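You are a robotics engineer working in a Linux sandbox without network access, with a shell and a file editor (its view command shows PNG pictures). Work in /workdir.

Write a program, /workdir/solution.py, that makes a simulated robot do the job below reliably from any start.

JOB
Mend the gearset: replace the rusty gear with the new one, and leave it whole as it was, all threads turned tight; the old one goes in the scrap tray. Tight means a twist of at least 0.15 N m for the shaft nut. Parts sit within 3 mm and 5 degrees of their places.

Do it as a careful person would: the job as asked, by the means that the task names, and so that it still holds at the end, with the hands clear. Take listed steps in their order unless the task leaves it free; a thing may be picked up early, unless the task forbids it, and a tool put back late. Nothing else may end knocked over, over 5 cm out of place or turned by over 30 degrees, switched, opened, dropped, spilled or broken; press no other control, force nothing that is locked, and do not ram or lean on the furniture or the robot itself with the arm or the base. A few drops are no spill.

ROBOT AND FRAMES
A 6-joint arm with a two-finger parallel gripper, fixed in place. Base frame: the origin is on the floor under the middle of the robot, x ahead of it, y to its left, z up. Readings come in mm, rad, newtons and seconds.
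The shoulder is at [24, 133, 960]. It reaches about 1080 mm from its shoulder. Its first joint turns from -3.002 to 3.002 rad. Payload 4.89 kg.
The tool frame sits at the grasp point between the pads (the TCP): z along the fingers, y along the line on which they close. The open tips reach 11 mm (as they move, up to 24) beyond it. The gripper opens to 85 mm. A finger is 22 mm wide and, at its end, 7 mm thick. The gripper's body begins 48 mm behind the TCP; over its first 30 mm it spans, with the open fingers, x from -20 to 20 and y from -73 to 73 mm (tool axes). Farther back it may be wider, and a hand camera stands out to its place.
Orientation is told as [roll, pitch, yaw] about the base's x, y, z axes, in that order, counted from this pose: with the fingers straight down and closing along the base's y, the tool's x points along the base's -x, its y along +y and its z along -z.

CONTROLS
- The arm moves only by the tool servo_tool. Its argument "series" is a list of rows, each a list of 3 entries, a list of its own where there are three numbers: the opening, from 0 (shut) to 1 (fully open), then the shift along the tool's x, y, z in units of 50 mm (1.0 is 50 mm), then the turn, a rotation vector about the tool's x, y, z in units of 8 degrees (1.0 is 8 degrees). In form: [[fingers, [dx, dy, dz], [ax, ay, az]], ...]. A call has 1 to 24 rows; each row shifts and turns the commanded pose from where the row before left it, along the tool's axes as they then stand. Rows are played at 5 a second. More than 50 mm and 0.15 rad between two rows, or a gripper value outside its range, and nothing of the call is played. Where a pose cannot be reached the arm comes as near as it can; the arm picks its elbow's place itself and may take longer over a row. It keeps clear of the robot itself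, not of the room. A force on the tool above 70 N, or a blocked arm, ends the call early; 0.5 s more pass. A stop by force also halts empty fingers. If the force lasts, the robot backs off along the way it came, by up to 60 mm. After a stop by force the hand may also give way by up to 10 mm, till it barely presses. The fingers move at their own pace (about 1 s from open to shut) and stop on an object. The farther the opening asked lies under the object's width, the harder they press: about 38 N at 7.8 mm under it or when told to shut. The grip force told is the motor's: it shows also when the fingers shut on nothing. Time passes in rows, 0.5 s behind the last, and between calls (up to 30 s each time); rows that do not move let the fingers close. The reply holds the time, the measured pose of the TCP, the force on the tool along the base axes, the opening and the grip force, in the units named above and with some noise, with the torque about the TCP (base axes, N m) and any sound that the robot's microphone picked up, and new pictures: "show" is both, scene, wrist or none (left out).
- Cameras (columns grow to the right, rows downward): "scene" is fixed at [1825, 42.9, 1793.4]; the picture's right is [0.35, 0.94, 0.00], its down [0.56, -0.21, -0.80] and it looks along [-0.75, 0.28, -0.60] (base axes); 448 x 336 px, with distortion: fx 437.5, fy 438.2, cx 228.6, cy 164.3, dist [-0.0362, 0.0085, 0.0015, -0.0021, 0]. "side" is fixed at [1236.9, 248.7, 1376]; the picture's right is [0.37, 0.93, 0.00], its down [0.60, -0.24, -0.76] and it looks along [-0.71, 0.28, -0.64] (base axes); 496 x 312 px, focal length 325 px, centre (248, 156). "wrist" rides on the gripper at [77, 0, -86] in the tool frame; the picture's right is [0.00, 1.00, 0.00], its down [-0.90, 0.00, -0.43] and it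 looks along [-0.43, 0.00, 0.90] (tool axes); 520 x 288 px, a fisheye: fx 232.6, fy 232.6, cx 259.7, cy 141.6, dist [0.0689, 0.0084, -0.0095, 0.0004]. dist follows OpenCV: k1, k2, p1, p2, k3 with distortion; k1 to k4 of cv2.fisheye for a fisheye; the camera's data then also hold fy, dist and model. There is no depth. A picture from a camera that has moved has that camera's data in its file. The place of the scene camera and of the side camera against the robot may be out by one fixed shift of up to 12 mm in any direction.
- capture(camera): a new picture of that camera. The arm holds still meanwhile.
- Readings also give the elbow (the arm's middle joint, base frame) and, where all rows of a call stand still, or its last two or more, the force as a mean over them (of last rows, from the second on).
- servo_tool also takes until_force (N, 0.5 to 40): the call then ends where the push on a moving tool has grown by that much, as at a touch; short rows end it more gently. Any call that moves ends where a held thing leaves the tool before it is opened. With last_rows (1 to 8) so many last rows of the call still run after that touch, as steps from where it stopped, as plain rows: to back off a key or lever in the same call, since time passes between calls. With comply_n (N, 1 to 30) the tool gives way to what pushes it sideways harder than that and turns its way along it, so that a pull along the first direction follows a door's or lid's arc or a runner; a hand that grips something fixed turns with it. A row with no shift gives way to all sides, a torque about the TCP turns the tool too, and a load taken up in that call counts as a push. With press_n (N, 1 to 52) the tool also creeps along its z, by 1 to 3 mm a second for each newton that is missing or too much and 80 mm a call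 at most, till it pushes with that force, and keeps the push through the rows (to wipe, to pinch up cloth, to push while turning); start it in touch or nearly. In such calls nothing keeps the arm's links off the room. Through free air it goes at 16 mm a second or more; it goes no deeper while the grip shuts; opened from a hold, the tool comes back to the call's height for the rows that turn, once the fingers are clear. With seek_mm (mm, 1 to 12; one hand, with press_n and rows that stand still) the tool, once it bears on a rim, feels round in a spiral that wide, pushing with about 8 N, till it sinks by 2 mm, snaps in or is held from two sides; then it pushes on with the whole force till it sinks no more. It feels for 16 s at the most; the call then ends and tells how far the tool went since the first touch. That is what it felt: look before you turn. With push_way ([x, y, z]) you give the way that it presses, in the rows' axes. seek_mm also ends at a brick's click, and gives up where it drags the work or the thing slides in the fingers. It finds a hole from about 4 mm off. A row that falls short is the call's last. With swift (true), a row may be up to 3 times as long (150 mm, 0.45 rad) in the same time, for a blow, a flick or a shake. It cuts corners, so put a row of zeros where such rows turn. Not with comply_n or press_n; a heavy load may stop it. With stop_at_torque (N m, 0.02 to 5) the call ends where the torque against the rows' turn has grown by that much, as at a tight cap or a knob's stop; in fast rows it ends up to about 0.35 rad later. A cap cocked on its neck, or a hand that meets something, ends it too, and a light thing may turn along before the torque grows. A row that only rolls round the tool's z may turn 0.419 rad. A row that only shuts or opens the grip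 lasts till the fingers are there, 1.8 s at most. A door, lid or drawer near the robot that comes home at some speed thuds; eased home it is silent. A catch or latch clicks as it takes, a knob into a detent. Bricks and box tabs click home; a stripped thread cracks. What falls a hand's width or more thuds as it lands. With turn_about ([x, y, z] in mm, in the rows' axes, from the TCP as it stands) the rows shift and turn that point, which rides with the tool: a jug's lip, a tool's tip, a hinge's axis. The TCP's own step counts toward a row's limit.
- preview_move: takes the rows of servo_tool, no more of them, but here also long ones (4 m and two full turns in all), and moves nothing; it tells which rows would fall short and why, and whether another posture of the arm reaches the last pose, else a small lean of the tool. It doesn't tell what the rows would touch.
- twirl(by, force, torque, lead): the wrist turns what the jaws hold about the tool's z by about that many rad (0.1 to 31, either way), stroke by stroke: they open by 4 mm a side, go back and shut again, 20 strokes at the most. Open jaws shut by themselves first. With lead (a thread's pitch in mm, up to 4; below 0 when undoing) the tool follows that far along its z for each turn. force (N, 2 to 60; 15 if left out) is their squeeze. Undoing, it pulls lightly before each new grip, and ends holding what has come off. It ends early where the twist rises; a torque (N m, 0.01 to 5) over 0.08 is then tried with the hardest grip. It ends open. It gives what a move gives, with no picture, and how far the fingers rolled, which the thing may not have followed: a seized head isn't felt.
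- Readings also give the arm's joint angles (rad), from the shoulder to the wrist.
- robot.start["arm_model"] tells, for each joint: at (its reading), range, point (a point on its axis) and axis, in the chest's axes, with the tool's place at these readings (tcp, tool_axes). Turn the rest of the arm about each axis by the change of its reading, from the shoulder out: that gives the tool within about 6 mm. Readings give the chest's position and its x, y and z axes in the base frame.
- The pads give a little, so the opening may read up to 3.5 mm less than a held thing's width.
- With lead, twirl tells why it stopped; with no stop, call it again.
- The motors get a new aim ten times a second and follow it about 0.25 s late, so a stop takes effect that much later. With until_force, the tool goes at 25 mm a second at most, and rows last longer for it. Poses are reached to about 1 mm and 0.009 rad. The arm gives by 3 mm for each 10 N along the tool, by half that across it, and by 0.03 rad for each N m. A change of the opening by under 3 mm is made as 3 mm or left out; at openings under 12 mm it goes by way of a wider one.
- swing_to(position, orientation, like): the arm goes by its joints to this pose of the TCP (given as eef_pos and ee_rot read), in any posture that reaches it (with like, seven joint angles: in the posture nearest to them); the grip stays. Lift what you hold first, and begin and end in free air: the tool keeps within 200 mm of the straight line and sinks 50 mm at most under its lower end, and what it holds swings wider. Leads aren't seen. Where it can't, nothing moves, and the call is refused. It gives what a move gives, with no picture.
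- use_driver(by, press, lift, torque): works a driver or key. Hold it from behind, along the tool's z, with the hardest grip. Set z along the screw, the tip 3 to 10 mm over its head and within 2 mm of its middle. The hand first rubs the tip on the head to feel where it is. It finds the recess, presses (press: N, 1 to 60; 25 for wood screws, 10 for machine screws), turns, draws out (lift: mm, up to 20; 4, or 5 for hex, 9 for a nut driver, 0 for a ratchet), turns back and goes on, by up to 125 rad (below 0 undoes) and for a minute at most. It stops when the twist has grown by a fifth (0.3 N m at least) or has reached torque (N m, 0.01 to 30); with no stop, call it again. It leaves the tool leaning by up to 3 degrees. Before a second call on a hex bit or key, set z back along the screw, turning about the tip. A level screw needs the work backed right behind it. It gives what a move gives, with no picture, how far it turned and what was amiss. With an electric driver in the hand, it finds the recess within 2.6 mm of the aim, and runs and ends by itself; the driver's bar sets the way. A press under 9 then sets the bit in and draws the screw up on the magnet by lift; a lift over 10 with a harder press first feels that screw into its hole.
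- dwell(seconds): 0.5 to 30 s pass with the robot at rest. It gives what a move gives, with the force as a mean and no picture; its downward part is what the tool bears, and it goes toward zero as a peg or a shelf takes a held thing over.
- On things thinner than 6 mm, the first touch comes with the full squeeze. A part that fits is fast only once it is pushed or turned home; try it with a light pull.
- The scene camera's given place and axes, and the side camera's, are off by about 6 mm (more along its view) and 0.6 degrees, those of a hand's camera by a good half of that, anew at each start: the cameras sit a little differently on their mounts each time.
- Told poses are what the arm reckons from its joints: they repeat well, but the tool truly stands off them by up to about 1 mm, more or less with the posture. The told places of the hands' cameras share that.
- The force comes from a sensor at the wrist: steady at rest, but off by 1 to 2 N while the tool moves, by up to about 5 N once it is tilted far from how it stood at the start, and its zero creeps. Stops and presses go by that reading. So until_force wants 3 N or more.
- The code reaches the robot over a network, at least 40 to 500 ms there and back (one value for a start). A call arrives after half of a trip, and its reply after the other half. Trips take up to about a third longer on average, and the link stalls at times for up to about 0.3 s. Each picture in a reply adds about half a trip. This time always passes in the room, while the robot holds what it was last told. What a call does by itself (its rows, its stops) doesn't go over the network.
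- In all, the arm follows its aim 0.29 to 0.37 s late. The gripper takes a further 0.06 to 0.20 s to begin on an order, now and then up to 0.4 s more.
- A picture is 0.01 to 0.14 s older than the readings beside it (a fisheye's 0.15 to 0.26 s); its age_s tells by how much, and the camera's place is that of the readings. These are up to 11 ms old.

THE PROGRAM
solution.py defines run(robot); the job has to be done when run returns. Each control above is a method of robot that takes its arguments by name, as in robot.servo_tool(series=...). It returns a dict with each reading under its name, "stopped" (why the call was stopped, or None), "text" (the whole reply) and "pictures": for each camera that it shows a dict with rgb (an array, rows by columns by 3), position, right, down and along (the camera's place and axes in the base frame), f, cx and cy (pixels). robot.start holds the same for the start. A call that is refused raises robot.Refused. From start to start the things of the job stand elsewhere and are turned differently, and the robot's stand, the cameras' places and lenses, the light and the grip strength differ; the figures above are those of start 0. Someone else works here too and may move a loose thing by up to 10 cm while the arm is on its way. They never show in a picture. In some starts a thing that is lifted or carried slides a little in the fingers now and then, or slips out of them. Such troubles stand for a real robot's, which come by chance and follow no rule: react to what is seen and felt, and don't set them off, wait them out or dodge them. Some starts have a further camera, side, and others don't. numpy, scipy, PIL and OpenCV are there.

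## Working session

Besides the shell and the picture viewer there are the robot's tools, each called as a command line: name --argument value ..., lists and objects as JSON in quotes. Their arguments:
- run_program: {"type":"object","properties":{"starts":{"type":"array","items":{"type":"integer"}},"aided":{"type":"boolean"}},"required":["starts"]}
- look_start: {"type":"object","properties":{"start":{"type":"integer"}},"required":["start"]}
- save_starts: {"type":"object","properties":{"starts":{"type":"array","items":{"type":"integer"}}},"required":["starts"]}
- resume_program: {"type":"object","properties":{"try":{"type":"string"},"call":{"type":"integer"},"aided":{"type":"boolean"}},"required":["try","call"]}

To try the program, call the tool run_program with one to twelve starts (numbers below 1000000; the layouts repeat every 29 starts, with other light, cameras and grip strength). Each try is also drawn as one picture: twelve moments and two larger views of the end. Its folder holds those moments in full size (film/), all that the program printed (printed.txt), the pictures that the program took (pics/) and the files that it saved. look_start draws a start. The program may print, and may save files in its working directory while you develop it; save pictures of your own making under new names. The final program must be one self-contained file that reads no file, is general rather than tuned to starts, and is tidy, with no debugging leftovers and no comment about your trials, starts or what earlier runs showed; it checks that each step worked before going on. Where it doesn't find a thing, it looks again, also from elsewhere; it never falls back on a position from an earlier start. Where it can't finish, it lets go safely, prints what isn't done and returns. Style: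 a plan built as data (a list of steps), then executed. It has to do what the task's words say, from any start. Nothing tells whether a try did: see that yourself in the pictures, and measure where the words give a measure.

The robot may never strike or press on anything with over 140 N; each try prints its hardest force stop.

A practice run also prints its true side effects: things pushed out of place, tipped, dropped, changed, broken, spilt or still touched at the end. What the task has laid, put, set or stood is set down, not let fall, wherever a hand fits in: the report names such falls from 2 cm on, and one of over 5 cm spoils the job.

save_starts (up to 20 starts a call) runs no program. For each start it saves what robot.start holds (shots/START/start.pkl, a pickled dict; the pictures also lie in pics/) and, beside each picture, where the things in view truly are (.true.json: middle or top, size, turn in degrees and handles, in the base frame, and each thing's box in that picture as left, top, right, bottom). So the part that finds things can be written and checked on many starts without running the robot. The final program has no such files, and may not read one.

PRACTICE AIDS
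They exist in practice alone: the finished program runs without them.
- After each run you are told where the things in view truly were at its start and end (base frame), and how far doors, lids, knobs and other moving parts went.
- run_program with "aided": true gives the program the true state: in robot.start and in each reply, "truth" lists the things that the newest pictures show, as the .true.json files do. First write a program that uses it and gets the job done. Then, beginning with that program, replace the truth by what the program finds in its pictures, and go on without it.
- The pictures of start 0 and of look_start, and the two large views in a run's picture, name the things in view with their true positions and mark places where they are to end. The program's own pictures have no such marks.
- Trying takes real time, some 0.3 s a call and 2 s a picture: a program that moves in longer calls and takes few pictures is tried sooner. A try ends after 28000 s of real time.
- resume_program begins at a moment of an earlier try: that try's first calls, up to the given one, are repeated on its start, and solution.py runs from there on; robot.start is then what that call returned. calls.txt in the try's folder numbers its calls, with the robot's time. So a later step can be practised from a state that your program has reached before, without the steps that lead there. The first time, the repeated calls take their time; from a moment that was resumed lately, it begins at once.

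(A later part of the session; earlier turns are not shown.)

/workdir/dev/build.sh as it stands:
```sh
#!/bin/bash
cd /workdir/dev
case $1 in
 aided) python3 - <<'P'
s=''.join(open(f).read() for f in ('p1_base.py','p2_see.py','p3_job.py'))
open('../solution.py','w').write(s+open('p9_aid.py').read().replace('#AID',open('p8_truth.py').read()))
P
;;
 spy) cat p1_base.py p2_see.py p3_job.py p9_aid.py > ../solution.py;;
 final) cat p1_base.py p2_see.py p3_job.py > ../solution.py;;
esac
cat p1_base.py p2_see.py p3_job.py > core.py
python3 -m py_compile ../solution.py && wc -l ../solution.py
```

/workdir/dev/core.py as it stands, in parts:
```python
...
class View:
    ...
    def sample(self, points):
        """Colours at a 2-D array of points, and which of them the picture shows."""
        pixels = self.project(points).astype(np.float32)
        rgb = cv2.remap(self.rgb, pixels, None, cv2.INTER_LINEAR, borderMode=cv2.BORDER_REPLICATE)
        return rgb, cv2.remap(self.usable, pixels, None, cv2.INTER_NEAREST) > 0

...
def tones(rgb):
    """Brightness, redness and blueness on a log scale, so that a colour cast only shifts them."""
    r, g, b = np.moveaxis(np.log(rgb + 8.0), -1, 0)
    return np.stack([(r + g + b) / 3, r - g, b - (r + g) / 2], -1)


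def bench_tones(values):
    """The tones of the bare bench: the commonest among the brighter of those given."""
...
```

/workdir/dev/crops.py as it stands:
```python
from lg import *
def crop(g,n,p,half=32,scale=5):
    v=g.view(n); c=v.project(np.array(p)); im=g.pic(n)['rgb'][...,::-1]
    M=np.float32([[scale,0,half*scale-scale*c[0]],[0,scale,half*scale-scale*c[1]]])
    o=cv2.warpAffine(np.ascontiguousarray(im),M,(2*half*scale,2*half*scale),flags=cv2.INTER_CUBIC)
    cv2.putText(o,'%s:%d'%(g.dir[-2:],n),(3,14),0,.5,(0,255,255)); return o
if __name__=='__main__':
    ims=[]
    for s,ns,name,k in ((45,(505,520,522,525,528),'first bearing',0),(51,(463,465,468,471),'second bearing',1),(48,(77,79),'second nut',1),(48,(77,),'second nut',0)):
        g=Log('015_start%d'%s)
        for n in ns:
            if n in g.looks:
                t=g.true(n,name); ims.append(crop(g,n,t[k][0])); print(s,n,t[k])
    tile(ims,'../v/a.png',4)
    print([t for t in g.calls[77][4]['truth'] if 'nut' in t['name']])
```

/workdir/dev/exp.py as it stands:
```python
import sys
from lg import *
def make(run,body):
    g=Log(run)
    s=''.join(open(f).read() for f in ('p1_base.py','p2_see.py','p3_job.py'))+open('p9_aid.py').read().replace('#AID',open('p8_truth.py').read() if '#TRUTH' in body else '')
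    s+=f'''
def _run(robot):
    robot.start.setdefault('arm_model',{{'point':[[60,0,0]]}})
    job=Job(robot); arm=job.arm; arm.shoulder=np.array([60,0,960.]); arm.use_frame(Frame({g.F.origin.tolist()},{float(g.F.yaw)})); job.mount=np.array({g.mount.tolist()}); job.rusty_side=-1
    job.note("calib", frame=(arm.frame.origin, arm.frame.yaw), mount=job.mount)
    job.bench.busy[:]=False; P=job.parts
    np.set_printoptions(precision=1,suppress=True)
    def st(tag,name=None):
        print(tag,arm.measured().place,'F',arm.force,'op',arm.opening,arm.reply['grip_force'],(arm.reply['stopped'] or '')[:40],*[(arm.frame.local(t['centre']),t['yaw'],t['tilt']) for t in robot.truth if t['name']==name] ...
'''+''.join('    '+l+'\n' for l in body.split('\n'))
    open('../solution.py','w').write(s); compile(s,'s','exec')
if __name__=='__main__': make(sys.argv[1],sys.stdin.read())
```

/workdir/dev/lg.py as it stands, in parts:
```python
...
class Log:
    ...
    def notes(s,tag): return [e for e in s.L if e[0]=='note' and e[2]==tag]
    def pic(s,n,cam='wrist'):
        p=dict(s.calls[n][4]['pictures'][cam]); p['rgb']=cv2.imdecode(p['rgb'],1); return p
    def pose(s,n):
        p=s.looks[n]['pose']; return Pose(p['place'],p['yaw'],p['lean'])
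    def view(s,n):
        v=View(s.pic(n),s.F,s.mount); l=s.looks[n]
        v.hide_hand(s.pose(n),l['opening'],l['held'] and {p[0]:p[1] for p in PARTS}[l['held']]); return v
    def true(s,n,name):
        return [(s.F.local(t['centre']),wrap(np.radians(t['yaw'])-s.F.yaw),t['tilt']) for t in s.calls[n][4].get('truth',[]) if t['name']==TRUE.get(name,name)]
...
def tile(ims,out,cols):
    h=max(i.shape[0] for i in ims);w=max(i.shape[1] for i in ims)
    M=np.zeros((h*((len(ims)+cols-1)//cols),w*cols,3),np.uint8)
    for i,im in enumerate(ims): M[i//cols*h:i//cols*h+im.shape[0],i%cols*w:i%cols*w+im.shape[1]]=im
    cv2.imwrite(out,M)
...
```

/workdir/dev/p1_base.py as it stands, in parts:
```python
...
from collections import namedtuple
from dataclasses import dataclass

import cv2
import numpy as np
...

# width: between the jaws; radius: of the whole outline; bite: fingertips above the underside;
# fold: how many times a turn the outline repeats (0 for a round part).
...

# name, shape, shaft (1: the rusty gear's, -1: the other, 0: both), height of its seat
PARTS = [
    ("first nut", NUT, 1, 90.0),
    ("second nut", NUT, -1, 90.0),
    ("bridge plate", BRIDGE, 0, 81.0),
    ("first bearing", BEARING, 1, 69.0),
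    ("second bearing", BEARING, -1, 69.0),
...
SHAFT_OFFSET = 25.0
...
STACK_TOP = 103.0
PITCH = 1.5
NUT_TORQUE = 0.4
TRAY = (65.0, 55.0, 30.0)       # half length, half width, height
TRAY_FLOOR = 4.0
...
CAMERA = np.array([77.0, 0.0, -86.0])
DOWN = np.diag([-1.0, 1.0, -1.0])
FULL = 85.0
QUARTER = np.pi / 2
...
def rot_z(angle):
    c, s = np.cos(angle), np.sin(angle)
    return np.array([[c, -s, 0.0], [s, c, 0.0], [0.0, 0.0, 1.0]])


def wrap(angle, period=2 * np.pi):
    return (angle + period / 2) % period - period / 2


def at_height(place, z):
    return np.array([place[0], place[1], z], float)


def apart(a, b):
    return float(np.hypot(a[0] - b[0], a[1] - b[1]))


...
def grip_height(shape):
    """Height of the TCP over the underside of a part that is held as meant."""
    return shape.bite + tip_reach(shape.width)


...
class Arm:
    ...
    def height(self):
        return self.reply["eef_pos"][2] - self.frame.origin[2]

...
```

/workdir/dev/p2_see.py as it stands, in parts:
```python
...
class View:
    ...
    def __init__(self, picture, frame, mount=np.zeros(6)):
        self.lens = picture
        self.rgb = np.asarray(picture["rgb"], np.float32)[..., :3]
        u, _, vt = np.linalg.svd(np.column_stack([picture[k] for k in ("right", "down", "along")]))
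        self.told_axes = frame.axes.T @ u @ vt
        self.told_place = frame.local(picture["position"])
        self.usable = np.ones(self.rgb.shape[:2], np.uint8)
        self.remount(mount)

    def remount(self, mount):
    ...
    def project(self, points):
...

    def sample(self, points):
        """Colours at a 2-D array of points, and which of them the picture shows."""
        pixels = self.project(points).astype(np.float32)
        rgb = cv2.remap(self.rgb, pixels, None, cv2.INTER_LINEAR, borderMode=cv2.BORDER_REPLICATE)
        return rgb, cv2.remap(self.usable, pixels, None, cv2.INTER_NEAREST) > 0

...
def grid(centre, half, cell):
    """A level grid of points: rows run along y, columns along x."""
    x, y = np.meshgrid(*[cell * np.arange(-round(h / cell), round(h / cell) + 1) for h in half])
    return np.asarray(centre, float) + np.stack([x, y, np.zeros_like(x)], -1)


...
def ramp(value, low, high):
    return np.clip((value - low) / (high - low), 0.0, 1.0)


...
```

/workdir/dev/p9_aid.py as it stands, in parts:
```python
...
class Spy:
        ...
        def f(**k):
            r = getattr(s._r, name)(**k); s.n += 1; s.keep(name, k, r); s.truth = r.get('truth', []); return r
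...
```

View /workdir/v/a.png

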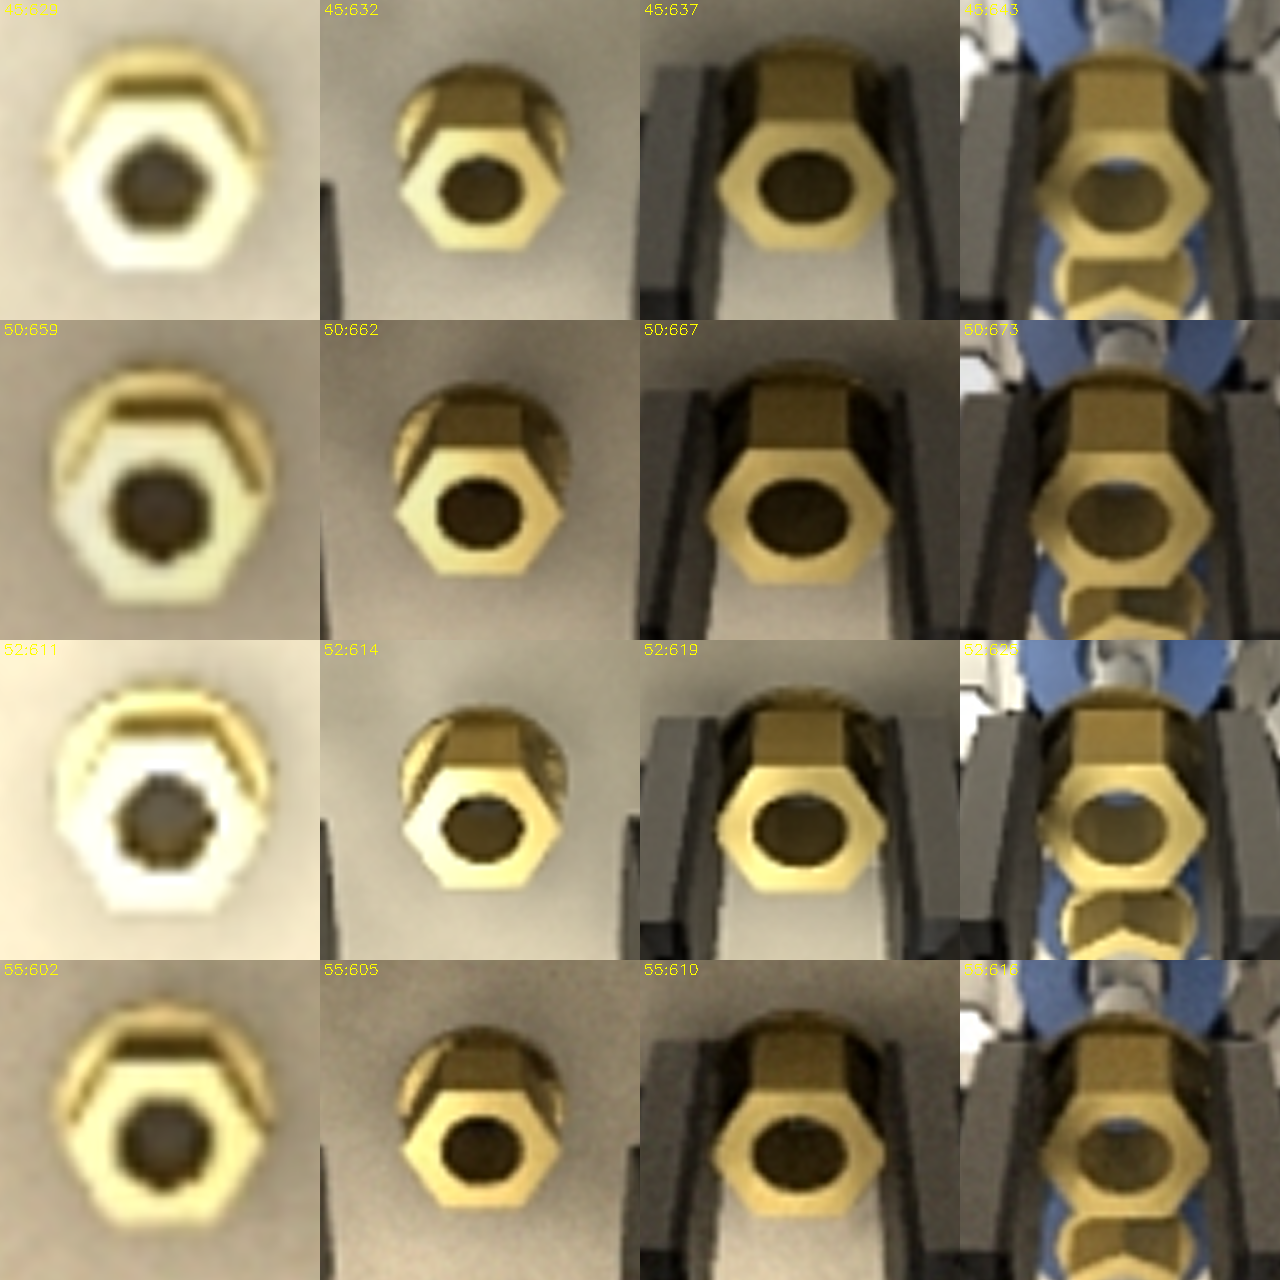

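```bash
cd /workdir/dev; python3 - <<'E'
from lg import *
SH={p[0]:p[1] for p in PARTS}
tot=0
for s in (45,46,47,48,49,50,51,52,53,54,55):
    g=Log('015_start%d'%s); ref={}
    for e in g.notes('check'):
        n=e[1]; w=e[3]['what']; name=e[3]['name']
        if w not in('gripped','lifted','over shaft','over spot') : continue
        P=g.pose(n); T=g.true(n,name)
        if not T: continue
        t=min(T,key=lambda t:np.linalg.norm(t[0]-P.place))
        off=(t[0]-P.place)@P.axes; off[2]-=grip_height(SH[name])-SH[name].height/2
        tot+=1
        if np.abs(off).max()>1.6 or t[2]%180>2: print(s,n,w,name,off,'tilt',t[2],'op',g.looks[n]['opening'])
print(tot)
E
python3 - <<'E'
import sys; sys.path.insert(0,'/workdir/dev')
from lg import *
SH={p[0]:p[1] for p in PARTS}
for name in ('small black gear','large black gear','rusty gear','new gear','first bearing','synchro ring','first nut'):
  for s in (48,52,55):
    g=Log('015_start%d'%s)
    n=[e[1] for e in g.notes('locate') if e[3]['name']==name][0]; v=g.view(n)
    t=min(g.true(n,name),key=lambda t:apart(t[0],v.place)); sh=SH[name]
    best=None
    a=np.linspace(0,2*np.pi,256,endpoint=False); r=np.arange(0,sh.radius+5,.25)
    def polar(c): return v.sample(c+np.stack([r[:,None]*np.cos(a),r[:,None]*np.sin(a),0*r[:,None]*a],-1))[0]
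    c0=t[0]+[0,0,sh.height/2]
    res=optimize.minimize(lambda d:-np.sum(np.diff(tones(polar(c0+[*d,0])).mean(1),axis=0)**2),[0,0],method='Nelder-Mead',options=dict(initial_simplex=[[0,0],[1,0],[0,1]]))
    T=tones(polar(c0+[*res.x,0])); m=T.mean(1); gr=np.linalg.norm(np.diff(m,axis=0),axis=1)
    pk=[i for i in range(1,len(gr)-1) if gr[i]>gr[i-1] and gr[i]>=gr[i+1] and gr[i]>.015]
    F=np.fft.fft(T[...,0],axis=1); A=abs(F[:,12:50]); i,k=np.unravel_index(A.argmax(),A.shape)
    print(name,s,'off',res.x,'edges',[(float(r[j]+.125),round(float(gr[j]),2)) for j in pk],'teeth',k+12,'at',r[i],'amp %.2f'%(A[i,k]/128),'phase %.1f'%np.degrees(wrap(-np.angle(F[i,k+12])/(k+12)-t[1],2*np.pi/(k+12))))
E
```

```text
45 300 over spot rusty gear [0.2 0.3 1.7] tilt 0 op 56.7
46 155 gripped first bearing [ 1.   0.2 -6. ] tilt 15 op 33.6
46 159 lifted first bearing [ 0.9  0.6 -6.1] tilt 15 op 33.6
46 162 over spot first bearing [ 0.7 -0.4 -6. ] tilt 15 op 33.6
50 47 lifted first nut [-0.3 -0.2  2.2] tilt 1 op 19.7
50 52 over spot first nut [-0.1  0.3  2.1] tilt 1 op 19.7
50 71 lifted second nut [0.  0.  2.9] tilt 0 op 19.7
50 75 over spot second nut [ 0.6 -0.3  2.8] tilt 0 op 19.7
50 105 over spot bridge plate [ 1.2 -0.1  3. ] tilt 1 op 22.1
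51 46 lifted first nut [0.5 0.5 2.3] tilt 1 op 19.7
51 50 over spot first nut [0.8 0.3 2.8] tilt 1 op 19.7
51 255 gripped synchro ring [ 0.7  0.5 -1.6] tilt 0 op 42.1
51 296 over spot rusty gear [-0.5 -0.3 -0.6] tilt 5 op 56.7
52 49 lifted first nut [-0.5 -0.4  1.8] tilt 0 op 19.5
52 53 over spot first nut [-0.4 -0.3  1.6] tilt 1 op 19.5
52 72 lifted second nut [0.4 0.2 2.8] tilt 1 op 19.5
52 77 over spot second nut [ 0.1 -0.3  2.9] tilt 1 op 19.5
53 77 over spot second nut [ 0.2 -0.1  1.7] tilt 1 op 19.6
54 177 lifted second bearing [ 0.4 -0.3  3.1] tilt 1 op 34.9
54 181 over spot second bearing [0.9 0.1 2.9] tilt 1 op 34.4
54 302 over spot rusty gear [-0.  -0.4  2.6] tilt 5 op 56.7
55 46 lifted first nut [-0.7  0.3  1.7] tilt 1 op 19.7
55 69 lifted second nut [-0.1  0.   2.2] tilt 1 op 19.7
55 73 over spot second nut [ 0.4 -0.2  2.4] tilt 1 op 19.7
55 303 over spot rusty gear [ 0.3 -0.1  2.2] tilt 0 op 56.7
457
small black gear 48 off [-0.1  1. ] edges [(8.875, 0.07), (10.375, 0.07), (20.625, 0.06), (21.625, 0.04), (22.625, 0.05)] teeth 22 at 21.5 amp 0.34 phase 8.1
small black gear 52 off [ 0.2 -0.2] edges [(8.625, 0.11), (10.375, 0.12), (13.375, 0.02), (15.125, 0.02), (20.625, 0.05), (22.625, 0.04)] teeth 22 at 21.75 amp 0.23 phase -8.1
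small black gear 55 off [0.4 0.3] edges [(8.875, 0.09), (10.375, 0.09), (20.625, 0.05), (22.625, 0.04)] teeth 22 at 21.5 amp 0.30 phase -8.1
large black gear 48 off [-0.5  0.9] edges [(8.875, 0.09), (10.375, 0.09), (26.625, 0.05), (28.375, 0.04)] teeth 28 at 27.25 amp 0.26 phase 6.2
large black gear 52 off [0.  0.7] edges [(8.875, 0.12), (10.375, 0.13), (19.125, 0.02), (25.375, 0.02), (26.625, 0.05), (28.375, 0.03)] teeth 28 at 27.5 amp 0.22 phase 6.2
large black gear 55 off [0.5 0.4] edges [(8.875, 0.1), (10.375, 0.1), (26.875, 0.04), (27.875, 0.04), (28.625, 0.04)] teeth 28 at 27.5 amp 0.24 phase 6.1
rusty gear 48 off [-0.2  0.2] edges [(7.625, 0.05), (8.875, 0.05), (10.375, 0.06), (17.375, 0.04), (20.125, 0.03), (26.625, 0.02), (27.875, 0.02)] teeth 29 at 28.0 amp 0.08 phase 0.1
rusty gear 52 off [ 0. -0.] edges [(7.625, 0.08), (8.625, 0.05), (10.375, 0.06), (17.375, 0.04), (20.125, 0.04), (26.625, 0.03), (27.875, 0.02)] teeth 29 at 28.0 amp 0.08 phase 0.3
rusty gear 55 off [0.8 0.3] edges [(4.625, 0.02), (7.125, 0.06), (8.625, 0.09), (10.375, 0.05), (17.375, 0.03), (20.375, 0.03), (26.875, 0.02), (28.125, 0.02), (29.625, 0.02)] teeth 29 at 28.0 amp 0.09 phase 0.1
new gear 48 off [ 0.1 -0.1] edges [(10.125, 0.1), (18.125, 0.12), (19.375, 0.13), (26.875, 0.03)] teeth 29 at 28.25 amp 0.19 phase -0.4
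new gear 52 off [0.2 0.1] edges [(10.125, 0.11), (18.125, 0.13), (19.375, 0.14), (27.125, 0.03)] teeth 29 at 28.25 amp 0.18 phase 0.4
new gear 55 off [0.9 0.3] edges [(10.375, 0.08), (18.125, 0.13), (19.625, 0.12), (26.875, 0.02)] teeth 29 at 28.25 amp 0.11 phase -0.1
first bearing 48 off [0.1 0.6] edges [(10.125, 0.08), (12.375, 0.13), (14.625, 0.13), (17.125, 0.05)] teeth 13 at 8.25 amp 0.03 phase -9.0
first bearing 52 off [-0.4  0. ] edges [(7.875, 0.02), (9.875, 0.12), (12.375, 0.16), (14.625, 0.16), (17.125, 0.06)] teeth 12 at 8.75 amp 0.03 phase -7.6
first bearing 55 off [0.7 0.1] edges [(7.875, 0.02), (9.625, 0.13), (12.375, 0.14), (14.625, 0.14), (17.375, 0.06)] teeth 12 at 9.75 amp 0.02 phase -0.8
synchro ring 48 off [-0.1  0.3] edges [(8.625, 0.13), (10.125, 0.14), (20.875, 0.06)] teeth 16 at 10.5 amp 0.03 phase -10.6
synchro ring 52 off [0.1 0.3] edges [(8.875, 0.14), (10.375, 0.14), (20.875, 0.04)] teeth 24 at 9.75 amp 0.03 phase 7.0
synchro ring 55 off [-0.   0.8] edges [(8.875, 0.12), (10.375, 0.11), (12.125, 0.02), (20.875, 0.07)] teeth 13 at 10.25 amp 0.03 phase -9.0
first nut 48 off [0.6 0.3] edges [(4.875, 0.13), (11.125, 0.04)] teeth 12 at 10.25 amp 0.02 phase -0.2
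first nut 52 off [0.2 0.4] edges [(4.875, 0.18), (10.875, 0.03)] teeth 15 at 4.5 amp 0.04 phase -7.4
first nut 55 off [0.1 0.4] edges [(4.875, 0.14), (10.875, 0.03)] teeth 13 at 4.5 amp 0.02 phase -4.1
```

```bash
cd /workdir/dev; cat > tonestat.py <<'E'
from lg import *
import collections
SH={p[0]:p[1] for p in PARTS}
np.set_printoptions(precision=2)
D=collections.defaultdict(list)
for s in (45,46,47,48,50,51,52,53,54,55):
    g=Log('015_start%d'%s); B=[]
    c0=g.notes('calib')[-1][1]
    ns=[n for n in g.looks if n>c0]
    for n in ns:
        v=g.view(n); B.append(bench_tones(tones(v.rgb)[v.usable>0]))
    B=np.array(B); print(s,'bench',np.median(B,0),'p2',np.percentile(B,2,axis=0),'p98',np.percentile(B,98,axis=0),'first',B[0])
    b=np.median(B[:6],0)
    a=np.linspace(0,2*np.pi,24,endpoint=False)
    for e in g.notes('locate')+[e for e in g.notes('check') if e[3]['what'] in('above','near')]:
        n=e[1]; v=g.view(n)
        for name in ('first nut','bridge plate','first bearing','small black gear','large black gear','synchro ring','rusty gear','new gear'):
            sh=SH[name]
            for c,y,t in g.true(n,name):
                if c[2]>14 or t>3 or np.linalg.norm(c-v.place)>330: continue
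                r={'nut':7,'bridge':7,'bearing':13.5,'ring':15,'gear':15 if sh.radius<23 else 23}[sh.kind]
                ring=lambda r,z:c+np.stack([r*np.cos(a),r*np.sin(a),0*a+z],-1)
                P=np.array([ring(r,sh.height/2),ring(sh.radius+4,-sh.height/2)])
                rgb,seen=v.sample(P)
                if not seen.all(): continue
                T=tones(rgb)-b
                D[sh.colour+sh.kind].append(T[0]); near=((P[1]-c)@(v.place-c))>0
                D['shadow'].append(T[1][near])
                w=ring(sh.width/2-1,0); vv=(v.place-c)/np.linalg.norm(v.place-c); f=((w-c)@vv)/(sh.width/2)>.45
                if f.any() and sh.kind!='bridge': D[sh.colour+sh.kind+' wall'].append((tones(v.sample(w[None])[0])[0]-b)[f])
        for k,P in (('plate',[(x,y,3.5) for x in(-88,88) for y in(-50,0,50)]+[(x,y,3.5) for x in(-60,0,60) for y in(-55,)]),('housing',[(x,y,12) for x in(-62,-30,0,30,62) for y in(-38,)])):
            rgb,seen=v.sample(np.array([P],float))
            if v.place[1]<-40: D[k].append((tones(rgb)-b)[seen])
pickle.dump(dict(D),open('/tmp/tones.pkl','wb'))
for k in sorted(D):
    T=np.concatenate(D[k]); print('%-18s'%k,len(T),*[n+str(np.percentile(T[:,i],[2,15,50,85,98])) for i,n in enumerate(('L','R','B'))])
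E
python3 tonestat.py
```

```text
45 bench [ 5.31  0.05 -0.16] p2 [ 5.11  0.04 -0.17] p98 [ 5.44  0.05 -0.14] first [ 5.4   0.04 -0.16]
46 bench [ 5.17  0.04 -0.14] p2 [ 4.92  0.04 -0.16] p98 [ 5.29  0.05 -0.13] first [ 5.29  0.04 -0.14]
47 bench [ 5.31  0.04 -0.17] p2 [ 5.08  0.04 -0.18] p98 [ 5.4   0.05 -0.16] first [ 5.31  0.04 -0.17]
48 bench [ 5.13  0.02 -0.11] p2 [ 4.88  0.02 -0.12] p98 [ 5.26  0.03 -0.11] first [ 5.28  0.02 -0.11]
50 bench [ 5.17  0.08 -0.21] p2 [ 4.87  0.08 -0.23] p98 [ 5.28  0.09 -0.2 ] first [ 5.26  0.08 -0.21]
51 bench [ 5.19  0.08 -0.19] p2 [ 5.05  0.08 -0.2 ] p98 [ 5.32  0.09 -0.18] first [ 5.33  0.08 -0.18]
52 bench [ 5.42  0.05 -0.17] p2 [ 5.26  0.   -0.19] p98 [ 5.53  0.05 -0.11] first [ 5.45  0.04 -0.17]
53 bench [ 5.16  0.07 -0.19] p2 [ 4.99  0.07 -0.2 ] p98 [ 5.28  0.07 -0.19] first [ 5.22  0.07 -0.19]
54 bench [ 5.19  0.08 -0.19] p2 [ 5.    0.08 -0.21] p98 [ 5.32  0.08 -0.19] first [ 5.24  0.08 -0.19]
55 bench [ 5.24  0.08 -0.23] p2 [ 4.92  0.08 -0.25] p98 [ 5.36  0.09 -0.21] first [ 5.3   0.08 -0.23]
blackgear          2088 L[-1.15 -1.   -0.72 -0.47 -0.31] R[-0.06 -0.05 -0.04 -0.02 -0.  ] B[0.11 0.13 0.16 0.18 0.19]
blackgear wall     57 L[-2.   -1.79 -1.57 -1.19 -0.96] R[-0.04 -0.03 -0.01  0.01  0.03] B[0.   0.03 0.07 0.1  0.12]
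bluebridge         2040 L[-0.63 -0.51 -0.43 -0.37 -0.3 ] R[-0.33 -0.31 -0.28 -0.26 -0.24] B[0.54 0.58 0.61 0.64 0.68]
brassnut           5208 L[-0.62 -0.34 -0.19  0.02  0.22] R[-0.06  0.    0.06  0.07  0.11] B[-0.47 -0.38 -0.32 -0.23  0.02]
brassnut wall      579 L[-1.04 -0.95 -0.87 -0.77 -0.64] R[0.12 0.13 0.14 0.15 0.16] B[-0.69 -0.65 -0.62 -0.58 -0.54]
brassring          744 L[-0.82 -0.52 -0.25  0.02  0.2 ] R[-0.06  0.    0.17  0.19  0.22] B[-0.82 -0.78 -0.74 -0.44 -0.04]
brassring wall     19 L[-1.13 -1.1  -0.92 -0.84 -0.83] R[0.22 0.23 0.24 0.26 0.27] B[-0.98 -0.97 -0.89 -0.8  -0.7 ]
housing            294 L[-0.95 -0.77 -0.39 -0.18 -0.08] R[-0.37 -0.32 -0.02 -0.01 -0.  ] B[0.05 0.06 0.08 0.67 0.72]
plate              596 L[-0.81 -0.69 -0.61 -0.52 -0.4 ] R[-0.43 -0.4  -0.35 -0.19 -0.09] B[0.26 0.46 0.7  0.75 0.78]
redbearing         2520 L[-0.89 -0.67 -0.44 -0.22 -0.03] R[0.17 0.28 0.45 0.66 0.85] B[-0.44 -0.31 -0.16 -0.05  0.03]
redbearing wall    134 L[-0.67 -0.61 -0.53 -0.44 -0.35] R[-0.01  0.    0.01  0.02  0.03] B[-0.08 -0.05 -0.04 -0.01  0.02]
rustgear           552 L[-0.96 -0.87 -0.77 -0.68 -0.63] R[0.33 0.36 0.38 0.4  0.42] B[-0.49 -0.46 -0.43 -0.38 -0.33]
rustgear wall      86 L[-1.95 -1.81 -1.65 -1.44 -1.26] R[0.5  0.54 0.61 0.69 0.73] B[-0.94 -0.77 -0.69 -0.62 -0.53]
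shadow             3173 L[-0.95 -0.33 -0.15 -0.03  0.05] R[-0.01 -0.01  0.    0.01  0.86] B[-0.42 -0.01  0.    0.01  0.02]
steelgear          1008 L[-0.39 -0.3   0.    0.27  0.36] R[-0.07 -0.04 -0.03 -0.02 -0.01] B[0.05 0.07 0.11 0.12 0.18]
steelgear wall     96 L[-1.01 -0.93 -0.69 -0.41 -0.13] R[-0.02 -0.02 -0.    0.01  0.02] B[-0.07 -0.05  0.    0.05  0.08]
```

```bash
cd /workdir/dev; python3 - <<'E'
s=open('p1_base.py').read()
a=s.index('# width: between the jaws'); b=s.index('# name, shape, shaft')
s=s[:a]+'''# width: between the jaws; radius: of the whole outline; bore: radius of the hole at the faces;
# bite: fingertips above the underside; band: radii of a ring drawn on the faces;
# fold: how often in a turn the outline repeats; phase: where a tooth stands on the seated part,
# as a share of the step between two teeth, counted from the line of the shafts.
Shape = namedtuple("Shape", "kind colour width radius height bore bite band fold phase",
                   defaults=(2.5, None, 0, 0.0))
NUT = Shape("nut", "brass", 19.6, 11.0, 13.0, 4.9, bite=3.6, fold=6)
BRIDGE = Shape("bridge", "blue", 22.0, 40.0, 9.0, 5.8, bite=2.0, fold=2)
BEARING = Shape("bearing", "red", 35.0, 17.4, 12.0, 9.9, band=(12.3, 14.7))
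RING = Shape("ring", "brass", 42.0, 21.0, 12.0, 10.2)
SMALL_GEAR = Shape("gear", "black", 43.0, 21.5, 16.0, 10.3, fold=22, phase=0.5)
LARGE_GEAR = Shape("gear", "black", 55.0, 27.5, 16.0, 10.3, fold=28, phase=0.5)
RUSTY_GEAR = Shape("gear", "rust", 56.7, 28.2, 16.0, 10.3, bite=8.5, band=(17.4, 20.1), fold=29)
NEW_GEAR = Shape("gear", "steel", 56.3, 28.2, 16.0, 10.2, bite=8.5, band=(18.1, 19.4), fold=29)

'''+s[b:]
s=s.replace('''DOWN = np.diag([-1.0, 1.0, -1.0])
''','''UP = np.array([0.0, 0.0, 1.0])
DOWN = np.diag([-1.0, 1.0, -1.0])
''')
open('p1_base.py','w').write(s)
E
cat > p2b_parts.py <<'E'

# ---------------------------------------------------------------------------------------------
# Finding parts
# ---------------------------------------------------------------------------------------------

def colour_match(values, colour):
    """How well tones, taken against the bench's, match a part's colour: 0 to 1."""
    light, red, blue = np.moveaxis(values, -1, 0)
    vivid, hue = np.hypot(red, blue), np.degrees(np.arctan2(-blue, red))
    if colour == "black":
        return np.maximum(ramp(-light, 0.15, 0.35) * ramp(blue, 0.04, 0.12), ramp(-light, 0.8, 1.1)) * ramp(vivid, 0.4, 0.28)
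    if colour == "steel":
        return ramp(blue, 0.01, 0.08) * ramp(light, -0.7, -0.4) * ramp(vivid, 0.35, 0.25)
    middle, within, faint, full = {"brass": (95, 28, 0.05, 0.25), "rust": (49, 10, 0.15, 0.45),
                                   "red": (15, 20, 0.08, 0.35), "blue": (-115, 20, 0.25, 0.55)}[colour]
    return ramp(vivid, faint, full) * ramp(abs(hue - middle), within + 10, within)


def circle(radius, count=24, x=0.0):
    angles = 2 * np.pi * np.arange(count) / count
    return np.column_stack([x + radius * np.cos(angles), radius * np.sin(angles), np.zeros(count)])


def outlines(shape):
    """The part as upright columns: outline, and lower and upper height from its middle."""
    low, high = -shape.height / 2, shape.height / 2
    if shape is NUT:
        corners = circle(shape.width / 2, 6) @ rot_z(QUARTER)
        hexagon = np.concatenate([np.linspace(a, b, 3, endpoint=False)
                                  for a, b in zip(corners, np.roll(corners, -1, 0))])
        return [(circle(shape.radius), low, low + NUT_FLANGE), (hexagon, low + NUT_FLANGE, high)]
    if shape is BRIDGE:
        angles = np.radians(np.linspace(-133, 133, 13))
        eye = [(SHAFT_OFFSET + 15 * np.cos(a), 15 * np.sin(a), 0.0) for a in angles]
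        half = np.array(eye + [(x, shape.width / 2, 0.0) for x in (9, 3, -3, -9)])
        return [(np.concatenate([half, -half]), low, high)]
    return [(circle(shape.radius + 0.2), low, high)]


@lru_cache
def edge_model(shape):
    """Short pieces of a part's edges: middle, run, the normals of the two faces that meet there,
    the way out of the part's colour, and the size of the lesser face."""
    pieces = []

    def pieces_of(outline):
        for a, b in zip(outline, np.roll(outline, -1, 0)):
            yield (a + b) / 2, b - a, np.cross(b - a, UP) / np.linalg.norm(b - a)

    for outline, low, high in outlines(shape):
        sides, thin = list(pieces_of(outline)), high - low < 3
        for (middle, run, wall), (_, _, next_wall) in zip(sides, sides[1:] + sides[:1]):
            top = 0.35 * UP + wall if thin else UP
            pieces.append((middle + high * UP, run, top, wall, UP + wall, high - low))
            if low == -shape.height / 2:
                pieces.append((middle + low * UP, run, -UP, wall, wall - UP, high - low))
            size = 10.0 if wall @ next_wall < 0.7 else 0.0
            for z in (0.75 * low + 0.25 * high, 0.25 * low + 0.75 * high):
                pieces.append((middle + run / 2 + z * UP, (high - low) / 2 * UP, wall, next_wall,
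                               wall + next_wall, size))
    holes = (-SHAFT_OFFSET, SHAFT_OFFSET) if shape is BRIDGE else (0.0,)
    marks = [(circle(shape.bore + 0.15, 16, x), -1) for x in holes]
    if shape.band:
        inward = -1 if shape is BEARING else 1
        marks += [(circle(shape.band[0] + 0.1), inward), (circle(shape.band[1] + 0.1), -inward)]
    for outline, way in marks:
        for middle, run, wall in pieces_of(outline):
            pieces += [(middle + face * shape.height / 2, run, face, 0 * UP, way * wall, 0.0) for face in (UP, -UP)]
    return [np.array(column, np.float32) for column in zip(*pieces)]


class Closeup:
    """A picture redrawn about one place as by a plain camera that looks straight at it. For each
    pixel and direction it holds how much that looks like an edge of the part."""

    CELL = 0.3
    WAYS = 16

    def __init__(self, view, place, shape):
        self.place = view.place
        self.distance = np.linalg.norm(place - view.place)
        ahead = (place - view.place) / self.distance
        right = np.cross(view.axes[:, 1], ahead)
        right /= np.linalg.norm(right)
        self.axes = np.column_stack([right, np.cross(ahead, right), ahead])
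        plane = grid((0, 0, 0), (shape.radius + 20,) * 2, self.CELL)
        rgb, seen = view.sample(place + plane @ self.axes.T, cv2.INTER_CUBIC)
        values = (tones(np.maximum(rgb, 0)) - view.bench).astype(np.float32)
        layers = np.dstack([values, colour_match(values, shape.colour).astype(np.float32)])
        angles = 2 * np.pi * np.arange(self.WAYS) / self.WAYS
        self.sharp = np.zeros((self.WAYS, *seen.shape), np.float32)
        for width, share in ((0.4, 0.7), (1.3, 0.3)):
            smooth = cv2.GaussianBlur(layers, (0, 0), width / self.CELL)
            down, across = np.multiply(np.gradient(smooth, axis=(0, 1)), 2.5 * np.hypot(width, 0.6) / self.CELL)
            whole = np.linalg.norm(np.hypot(down, across)[..., :3], axis=-1) + 1e-6
            for way, angle in enumerate(angles):
                step = np.float32(np.cos(angle)) * across + np.float32(np.sin(angle)) * down
                edge = whole / (whole + 0.15) * (np.linalg.norm(step[..., :3], axis=-1) / whole) ** 4
                self.sharp[way] += share * (0.55 * edge - 0.45 * np.clip(step[..., 3], -1.0, 0.5))
        self.sharp = np.where(seen, self.sharp - 0.15, 0.0).astype(np.float32)
        disc = cv2.getStructuringElement(cv2.MORPH_ELLIPSE, (9, 9))
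        self.wide = np.array([cv2.GaussianBlur(cv2.dilate(layer, disc), (0, 0), 4.0) for layer in self.sharp])

    def support(self, shape, centres, axes, sharp):
        """For many poses of the part: how much of its edges the picture bears out, and how much
        of them should show, both in mm."""
        middles, runs, first, second, outs, sizes = edge_model(shape)
        turns = (self.axes.T @ axes).astype(np.float32)
        shifts = ((centres - self.place) @ self.axes).astype(np.float32)
        eyes = -np.einsum("ni,nij->nj", shifts, turns)
        a, b = ((eyes @ face.T - (face * middles).sum(1)) / self.distance for face in (first, second))
        shows = np.where((a > 0) != (b > 0), 1.0, 0.7 * ramp(np.minimum(a, b) * sizes, 1.5, 3.0))
        x, y, z = np.moveaxis(turns @ middles.T + shifts[..., None], 1, 0)
        run_x, run_y = np.moveaxis(turns[:, :2] @ runs.T, 1, 0)
        out_x, out_y = np.moveaxis(turns[:, :2] @ outs.T, 1, 0)
        angle = np.arctan2(-run_x, run_y) + np.pi * (run_y * out_x < run_x * out_y)
        table = self.sharp if sharp else self.wide
        half = table.shape[1] // 2
        column, row = (np.clip(np.rint(half + v / z * (self.distance / self.CELL)), 0, 2 * half).astype(int)
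                       for v in (x, y))
        lengths = shows * np.hypot(run_x, run_y)
        way = np.rint(angle * self.WAYS / (2 * np.pi)).astype(int) % self.WAYS
        return (lengths * table[way, row, column]).sum(1), lengths.sum(1)


Sighting = namedtuple("Sighting", "centre axes quality")


def refine(closeups, shape, centres, axes, shift, turn, rounds, sharp=True):
    """Improve each of several poses by random steps that shrink. shift and turn: the size of the
    first steps along and about x, y and z. Gives the poses, the best first, and its quality."""
    chance, count, kin = np.random.default_rng(0), len(centres), max(12, 120 // len(centres))
    for scale in np.geomspace(1.0, 0.15, rounds):
        steps = chance.normal(size=(count, kin, 6)) * scale * np.r_[shift, turn]
        steps[:, 0] = 0.0
        turns = Rotation.from_rotvec(steps[..., 3:].reshape(-1, 3)).as_matrix()
        centres = (centres[:, None] + steps[..., :3]).reshape(-1, 3)
        axes = turns @ np.repeat(axes, kin, 0)
        scores, lengths = np.sum([c.support(shape, centres, axes, sharp) for c in closeups], 0)
        best = scores.reshape(count, kin).argmax(1) + kin * np.arange(count)
        best = best[np.argsort(-scores[best])]
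        centres, axes = centres[best], axes[best]
    return centres, axes, scores[best[0]] / lengths[best[0]]


def fit_part(closeups, shape, place):
    """The pose near a place, in any posture, that the pictures bear out best."""
    postures = [(0, 0, spin) for spin in (0, 30, 60, 90, 120, 150)] + [(0, 180, 0), (0, 180, 30)]
    postures += [(way, tilt, spin) for way in range(0, 360, 30) for tilt, spin in ((30, 0), (60, 90), (90, 0), (90, 90), (135, 0))]
    axes = Rotation.from_euler("ZYZ", postures, degrees=True).as_matrix()
    centres = np.tile(place, (len(axes), 1))
    centres, axes, _ = refine(closeups, shape, centres, axes, (4, 4, 4), (0.1, 0.1, 0.2), 10, sharp=False)
    centres, axes, _ = refine(closeups, shape, centres[:24], axes[:24], (1.5, 1.5, 2), (0.15, 0.15, 0.25), 14)
    centres, axes, quality = refine(closeups, shape, centres[:4], axes[:4], (0.5, 0.5, 0.8), (0.06, 0.06, 0.1), 14)
    return Sighting(centres[0], axes[0], quality)


def fit_flat(closeups, shape, centre):
    """The best pose of the part lying flat with its middle at the given height."""
    axes = np.array([rot_z(spin) for spin in np.radians(np.arange(0, 180, 22.5))])
    centres, axes, _ = refine(closeups, shape, np.tile(centre, (8, 1)), axes, (1.5, 1.5, 0), (0, 0, 0.2), 8)
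    centres, axes, quality = refine(closeups, shape, centres[:2], axes[:2], (0.3, 0.3, 0), (0, 0, 0.04), 8)
    return Sighting(centres[0], axes[0], quality)


def tooth_angle(views, shape, centre):
    """The direction in which one tooth of a gear that lies flat points."""
    angles = np.linspace(0, 2 * np.pi, 360, endpoint=False)
    ring = centre + circle(shape.radius + 0.2, 360)[None] + shape.height / 2 * UP
    wave = 0.0
    for view in views:
        rgb, seen = view.sample(ring)
        light = tones(rgb)[0, :, 0]
        bright = 1 if shape.colour == "steel" else -1
        wave += bright * np.sum(seen[0] * (light - light.mean()) * np.exp(1j * shape.fold * angles))
    return np.angle(wave) / shape.fold
E
python3 - <<'E'
s=open('/workdir/dev/p1_base.py').read()
s=s.replace("from dataclasses import dataclass\n","from dataclasses import dataclass\nfrom functools import lru_cache\n").replace("PITCH = 1.5\n","PITCH = 1.5\nNUT_FLANGE = 2.0\n")
open('/workdir/dev/p1_base.py','w').write(s)
s=open('/workdir/dev/p2_see.py').read()
s=s.replace('''        self.usable = np.ones(self.rgb.shape[:2], np.uint8)
''','''        self.usable = np.ones(self.rgb.shape[:2], np.uint8)
        self.bench = bench_tones(tones(self.rgb))
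''').replace('def sample(self, points):','def sample(self, points, blend=cv2.INTER_LINEAR):').replace("cv2.remap(self.rgb, pixels, None, cv2.INTER_LINEAR,","cv2.remap(self.rgb, pixels, None, blend,")
open('/workdir/dev/p2_see.py','w').write(s)
for f in ('build.sh','exp.py'):
    s=open('/workdir/dev/'+f).read()
    s=s.replace("'p2_see.py','p3","'p2_see.py','p2b_parts.py','p3").replace("p2_see.py p3","p2_see.py p2b_parts.py p3")
    open('/workdir/dev/'+f,'w').write(s)
E
./build.sh aided
cat > fit1.py <<'E'
from crops import *
import time
SH={p[0]:p[1] for p in PARTS}
def draw(g,n,sh,S,half=None,size=160):
    v=g.view(n); c=v.project(S.centre); half=half or int(abs(v.project(S.centre+v.axes[:,0]*(sh.radius+6))-c).max()); sc=size/2/half
    im=g.pic(n)['rgb'][...,::-1]
    M=np.float32([[sc,0,half*sc-sc*c[0]],[0,sc,half*sc-sc*c[1]]])
    o=cv2.warpAffine(np.ascontiguousarray(im),M,(size,size),flags=cv2.INTER_CUBIC)
    m,r,f1,f2,_,sz=edge_model(sh); eye=(v.place-S.centre)@S.axes; d=np.linalg.norm(eye)
    a=((eye-m)*f1).sum(1)/d; b=((eye-m)*f2).sum(1)/d; vis=((a>0)!=(b>0))|(np.minimum(a,b)*sz>2)
    for p in (v.project(S.centre+m[vis]@S.axes.T)-c)*sc+size/2: cv2.circle(o,(int(p[0]*16),int(p[1]*16)),12,(0,255,0),-1,cv2.LINE_AA,4)
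    cv2.putText(o,'%s:%d %.2f'%(g.dir[-2:],n,S.quality),(3,12),0,.4,(0,255,255)); return o
if __name__=='__main__':
  ims=[]; rng=np.random.default_rng(1); np.set_printoptions(precision=2)
  for s in map(int,sys.argv[1:]):
    g=Log('015_start%d'%s); L=g.notes('locate'); C=g.notes('check')
    for e in C:
        if e[3]['what']!='above': continue
        name=e[3]['name']; sh=SH[name]; l=[x for x in L if x[3]['name']==name and 0<e[1]-x[1]<5]
        if not l: continue
        ns=[l[-1][1],e[1]]; views=[g.view(n) for n in ns]
        t=min(g.true(ns[0],name),key=lambda t:apart(t[0],g.pose(e[1]).place))
        t0=time.time(); guess=t[0]+rng.normal(size=3)*2.5
        cl=[Closeup(v,guess,sh) for v in views]; t1=time.time()
        S=fit_part(cl,sh,guess); t2=time.time()
        F=fit_flat(cl,sh,at_height(S.centre,sh.height/2))
        yaw=np.arctan2(F.axes[1,0],F.axes[0,0])
        if sh.kind=='gear': yaw=tooth_angle(views,sh,F.centre)-sh.phase*2*np.pi/sh.fold
        print(s,ns,'%-17s'%name,'err',S.centre-t[0],'tilt %3.0f/%3.0f'%(np.degrees(np.arccos(S.axes[2,2])),t[2]),'q %.2f'%S.quality,'| flat',(F.centre-t[0])[:2],'q %.2f'%F.quality,'yaw %.1f'%(np.degrees(wrap(yaw-t[1],2*np.pi/sh.fold)) if sh.fold else 0),'%.1fs %.1fs'%(t1-t0,t2-t1))
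        ims+=[draw(g,n,sh,S) for n in ns]
  tile(ims[:64],'../v/a.png',8)
E
python3 fit1.py 45 52 51
```

```text
1404 ../solution.py
45 [311, 314] new gear          err [ 0.62 -1.6   2.06] tilt  11/  0 q 0.33 | flat [ 0.52 -0.5 ] q 0.31 yaw -0.3 0.3s 0.2s
45 [346, 349] synchro ring      err [-0.9   0.51  2.07] tilt   7/  0 q 0.54 | flat [-0.49  0.47] q 0.52 yaw 0.0 0.2s 0.1s
45 [380, 383] large black gear  err [ 0.39  0.08 -2.31] tilt 169/  0 q 0.38 | flat [-0.5   0.19] q 0.36 yaw 6.3 0.3s 0.1s
45 [396, 400] large black gear  err [-0.19 -0.15 -0.21] tilt  12/  0 q 0.38 | flat [-0.21  0.1 ] q 0.36 yaw 5.9 0.3s 0.1s
45 [431, 434] small black gear  err [-0.21  0.07 -3.89] tilt  11/  0 q 0.36 | flat [-2.06 -0.22] q 0.36 yaw 8.0 0.2s 0.1s
45 [465, 469] second bearing    err [-0.37  0.3  -0.61] tilt   1/  0 q 0.43 | flat [-0.39  0.49] q 0.43 yaw 0.0 0.2s 0.2s
45 [504, 508] first bearing     err [ 0.31  0.01 -0.06] tilt   1/  0 q 0.43 | flat [0.24 0.08] q 0.43 yaw 0.0 0.2s 0.2s
45 [522, 525] first bearing     err [ 0.34  0.63 -0.57] tilt   0/180 q 0.45 | flat [0.26 0.65] q 0.45 yaw 0.0 0.2s 0.2s
45 [560, 564] bridge plate      err [ 1.08  0.45 -4.08] tilt   2/  0 q 0.62 | flat [0.53 0.62] q 0.59 yaw 0.0 0.4s 0.2s
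45 [595, 598] second nut        err [  0.72   1.96 -12.05] tilt 163/  0 q 0.37 | flat [0.25 0.26] q 0.32 yaw -3.8 0.1s 0.2s
45 [626, 629] first nut         err [  1.37   1.23 -10.89] tilt 161/  0 q 0.38 | flat [ 0.42 -0.33] q 0.31 yaw -6.6 0.1s 0.2s
52 [321, 324] new gear          err [ 0.74 -0.46 -0.59] tilt 175/  0 q 0.38 | flat [0.3  0.04] q 0.37 yaw 0.5 0.3s 0.2s
52 [356, 360] synchro ring      err [ 0.27  0.23 -0.08] tilt  10/  0 q 0.43 | flat [0.12 0.15] q 0.41 yaw 0.0 0.2s 0.1s
52 [392, 396] large black gear  err [-0.53  1.25 -0.94] tilt 169/  0 q 0.36 | flat [-1.17  0.46] q 0.35 yaw 5.9 0.3s 0.1s
52 [427, 430] small black gear  err [-0.72 -0.24  0.32] tilt  12/  0 q 0.37 | flat [-1.13  0.17] q 0.38 yaw 6.0 0.2s 0.1s
52 [463, 466] second bearing    err [ 0.16 -0.31 -1.09] tilt   1/  0 q 0.47 | flat [-0.18 -0.38] q 0.46 yaw 0.0 0.2s 0.2s
52 [501, 504] first bearing     err [-0.09  0.06 -0.91] tilt 179/  0 q 0.46 | flat [-0.2   0.02] q 0.45 yaw 0.0 0.2s 0.2s
52 [540, 544] bridge plate      err [ 1.38  0.18 -4.98] tilt   4/  0 q 0.64 | flat [0.39 0.39] q 0.62 yaw 0.4 0.4s 0.2s
52 [575, 579] second nut        err [-0.16  1.85 -9.69] tilt 169/  0 q 0.36 | flat [0.15 0.39] q 0.29 yaw 3.6 0.1s 0.1s
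52 [607, 611] first nut         err [  1.11   2.65 -12.96] tilt 165/  0 q 0.37 | flat [0.31 1.04] q 0.27 yaw -2.1 0.1s 0.2s
51 [309, 312] new gear          err [ 1.22 -0.94 -1.12] tilt 174/  0 q 0.38 | flat [ 0.48 -0.54] q 0.38 yaw -0.3 0.3s 0.2s
51 [344, 347] synchro ring      err [-0.19  0.19  2.84] tilt   8/  0 q 0.54 | flat [0.61 0.28] q 0.50 yaw 0.0 0.2s 0.1s
51 [378, 382] large black gear  err [ 0.41  0.1  -2.38] tilt  11/  0 q 0.38 | flat [-0.23  0.08] q 0.35 yaw 6.3 0.2s 0.1s
51 [413, 416] small black gear  err [-0.05 -0.1  -2.58] tilt   8/  0 q 0.39 | flat [-1.53 -0.06] q 0.38 yaw 7.1 0.2s 0.1s
51 [447, 451] second bearing    err [ 0.66 -0.37 -0.38] tilt   1/  0 q 0.46 | flat [ 0.69 -0.35] q 0.46 yaw 0.0 0.1s 0.2s
51 [465, 468] second bearing    err [ -0.19  -0.99 -12.45] tilt  91/ 90 q 0.11 | flat [-1.67  2.25] q -0.04 yaw 0.0 0.1s 0.2s
```

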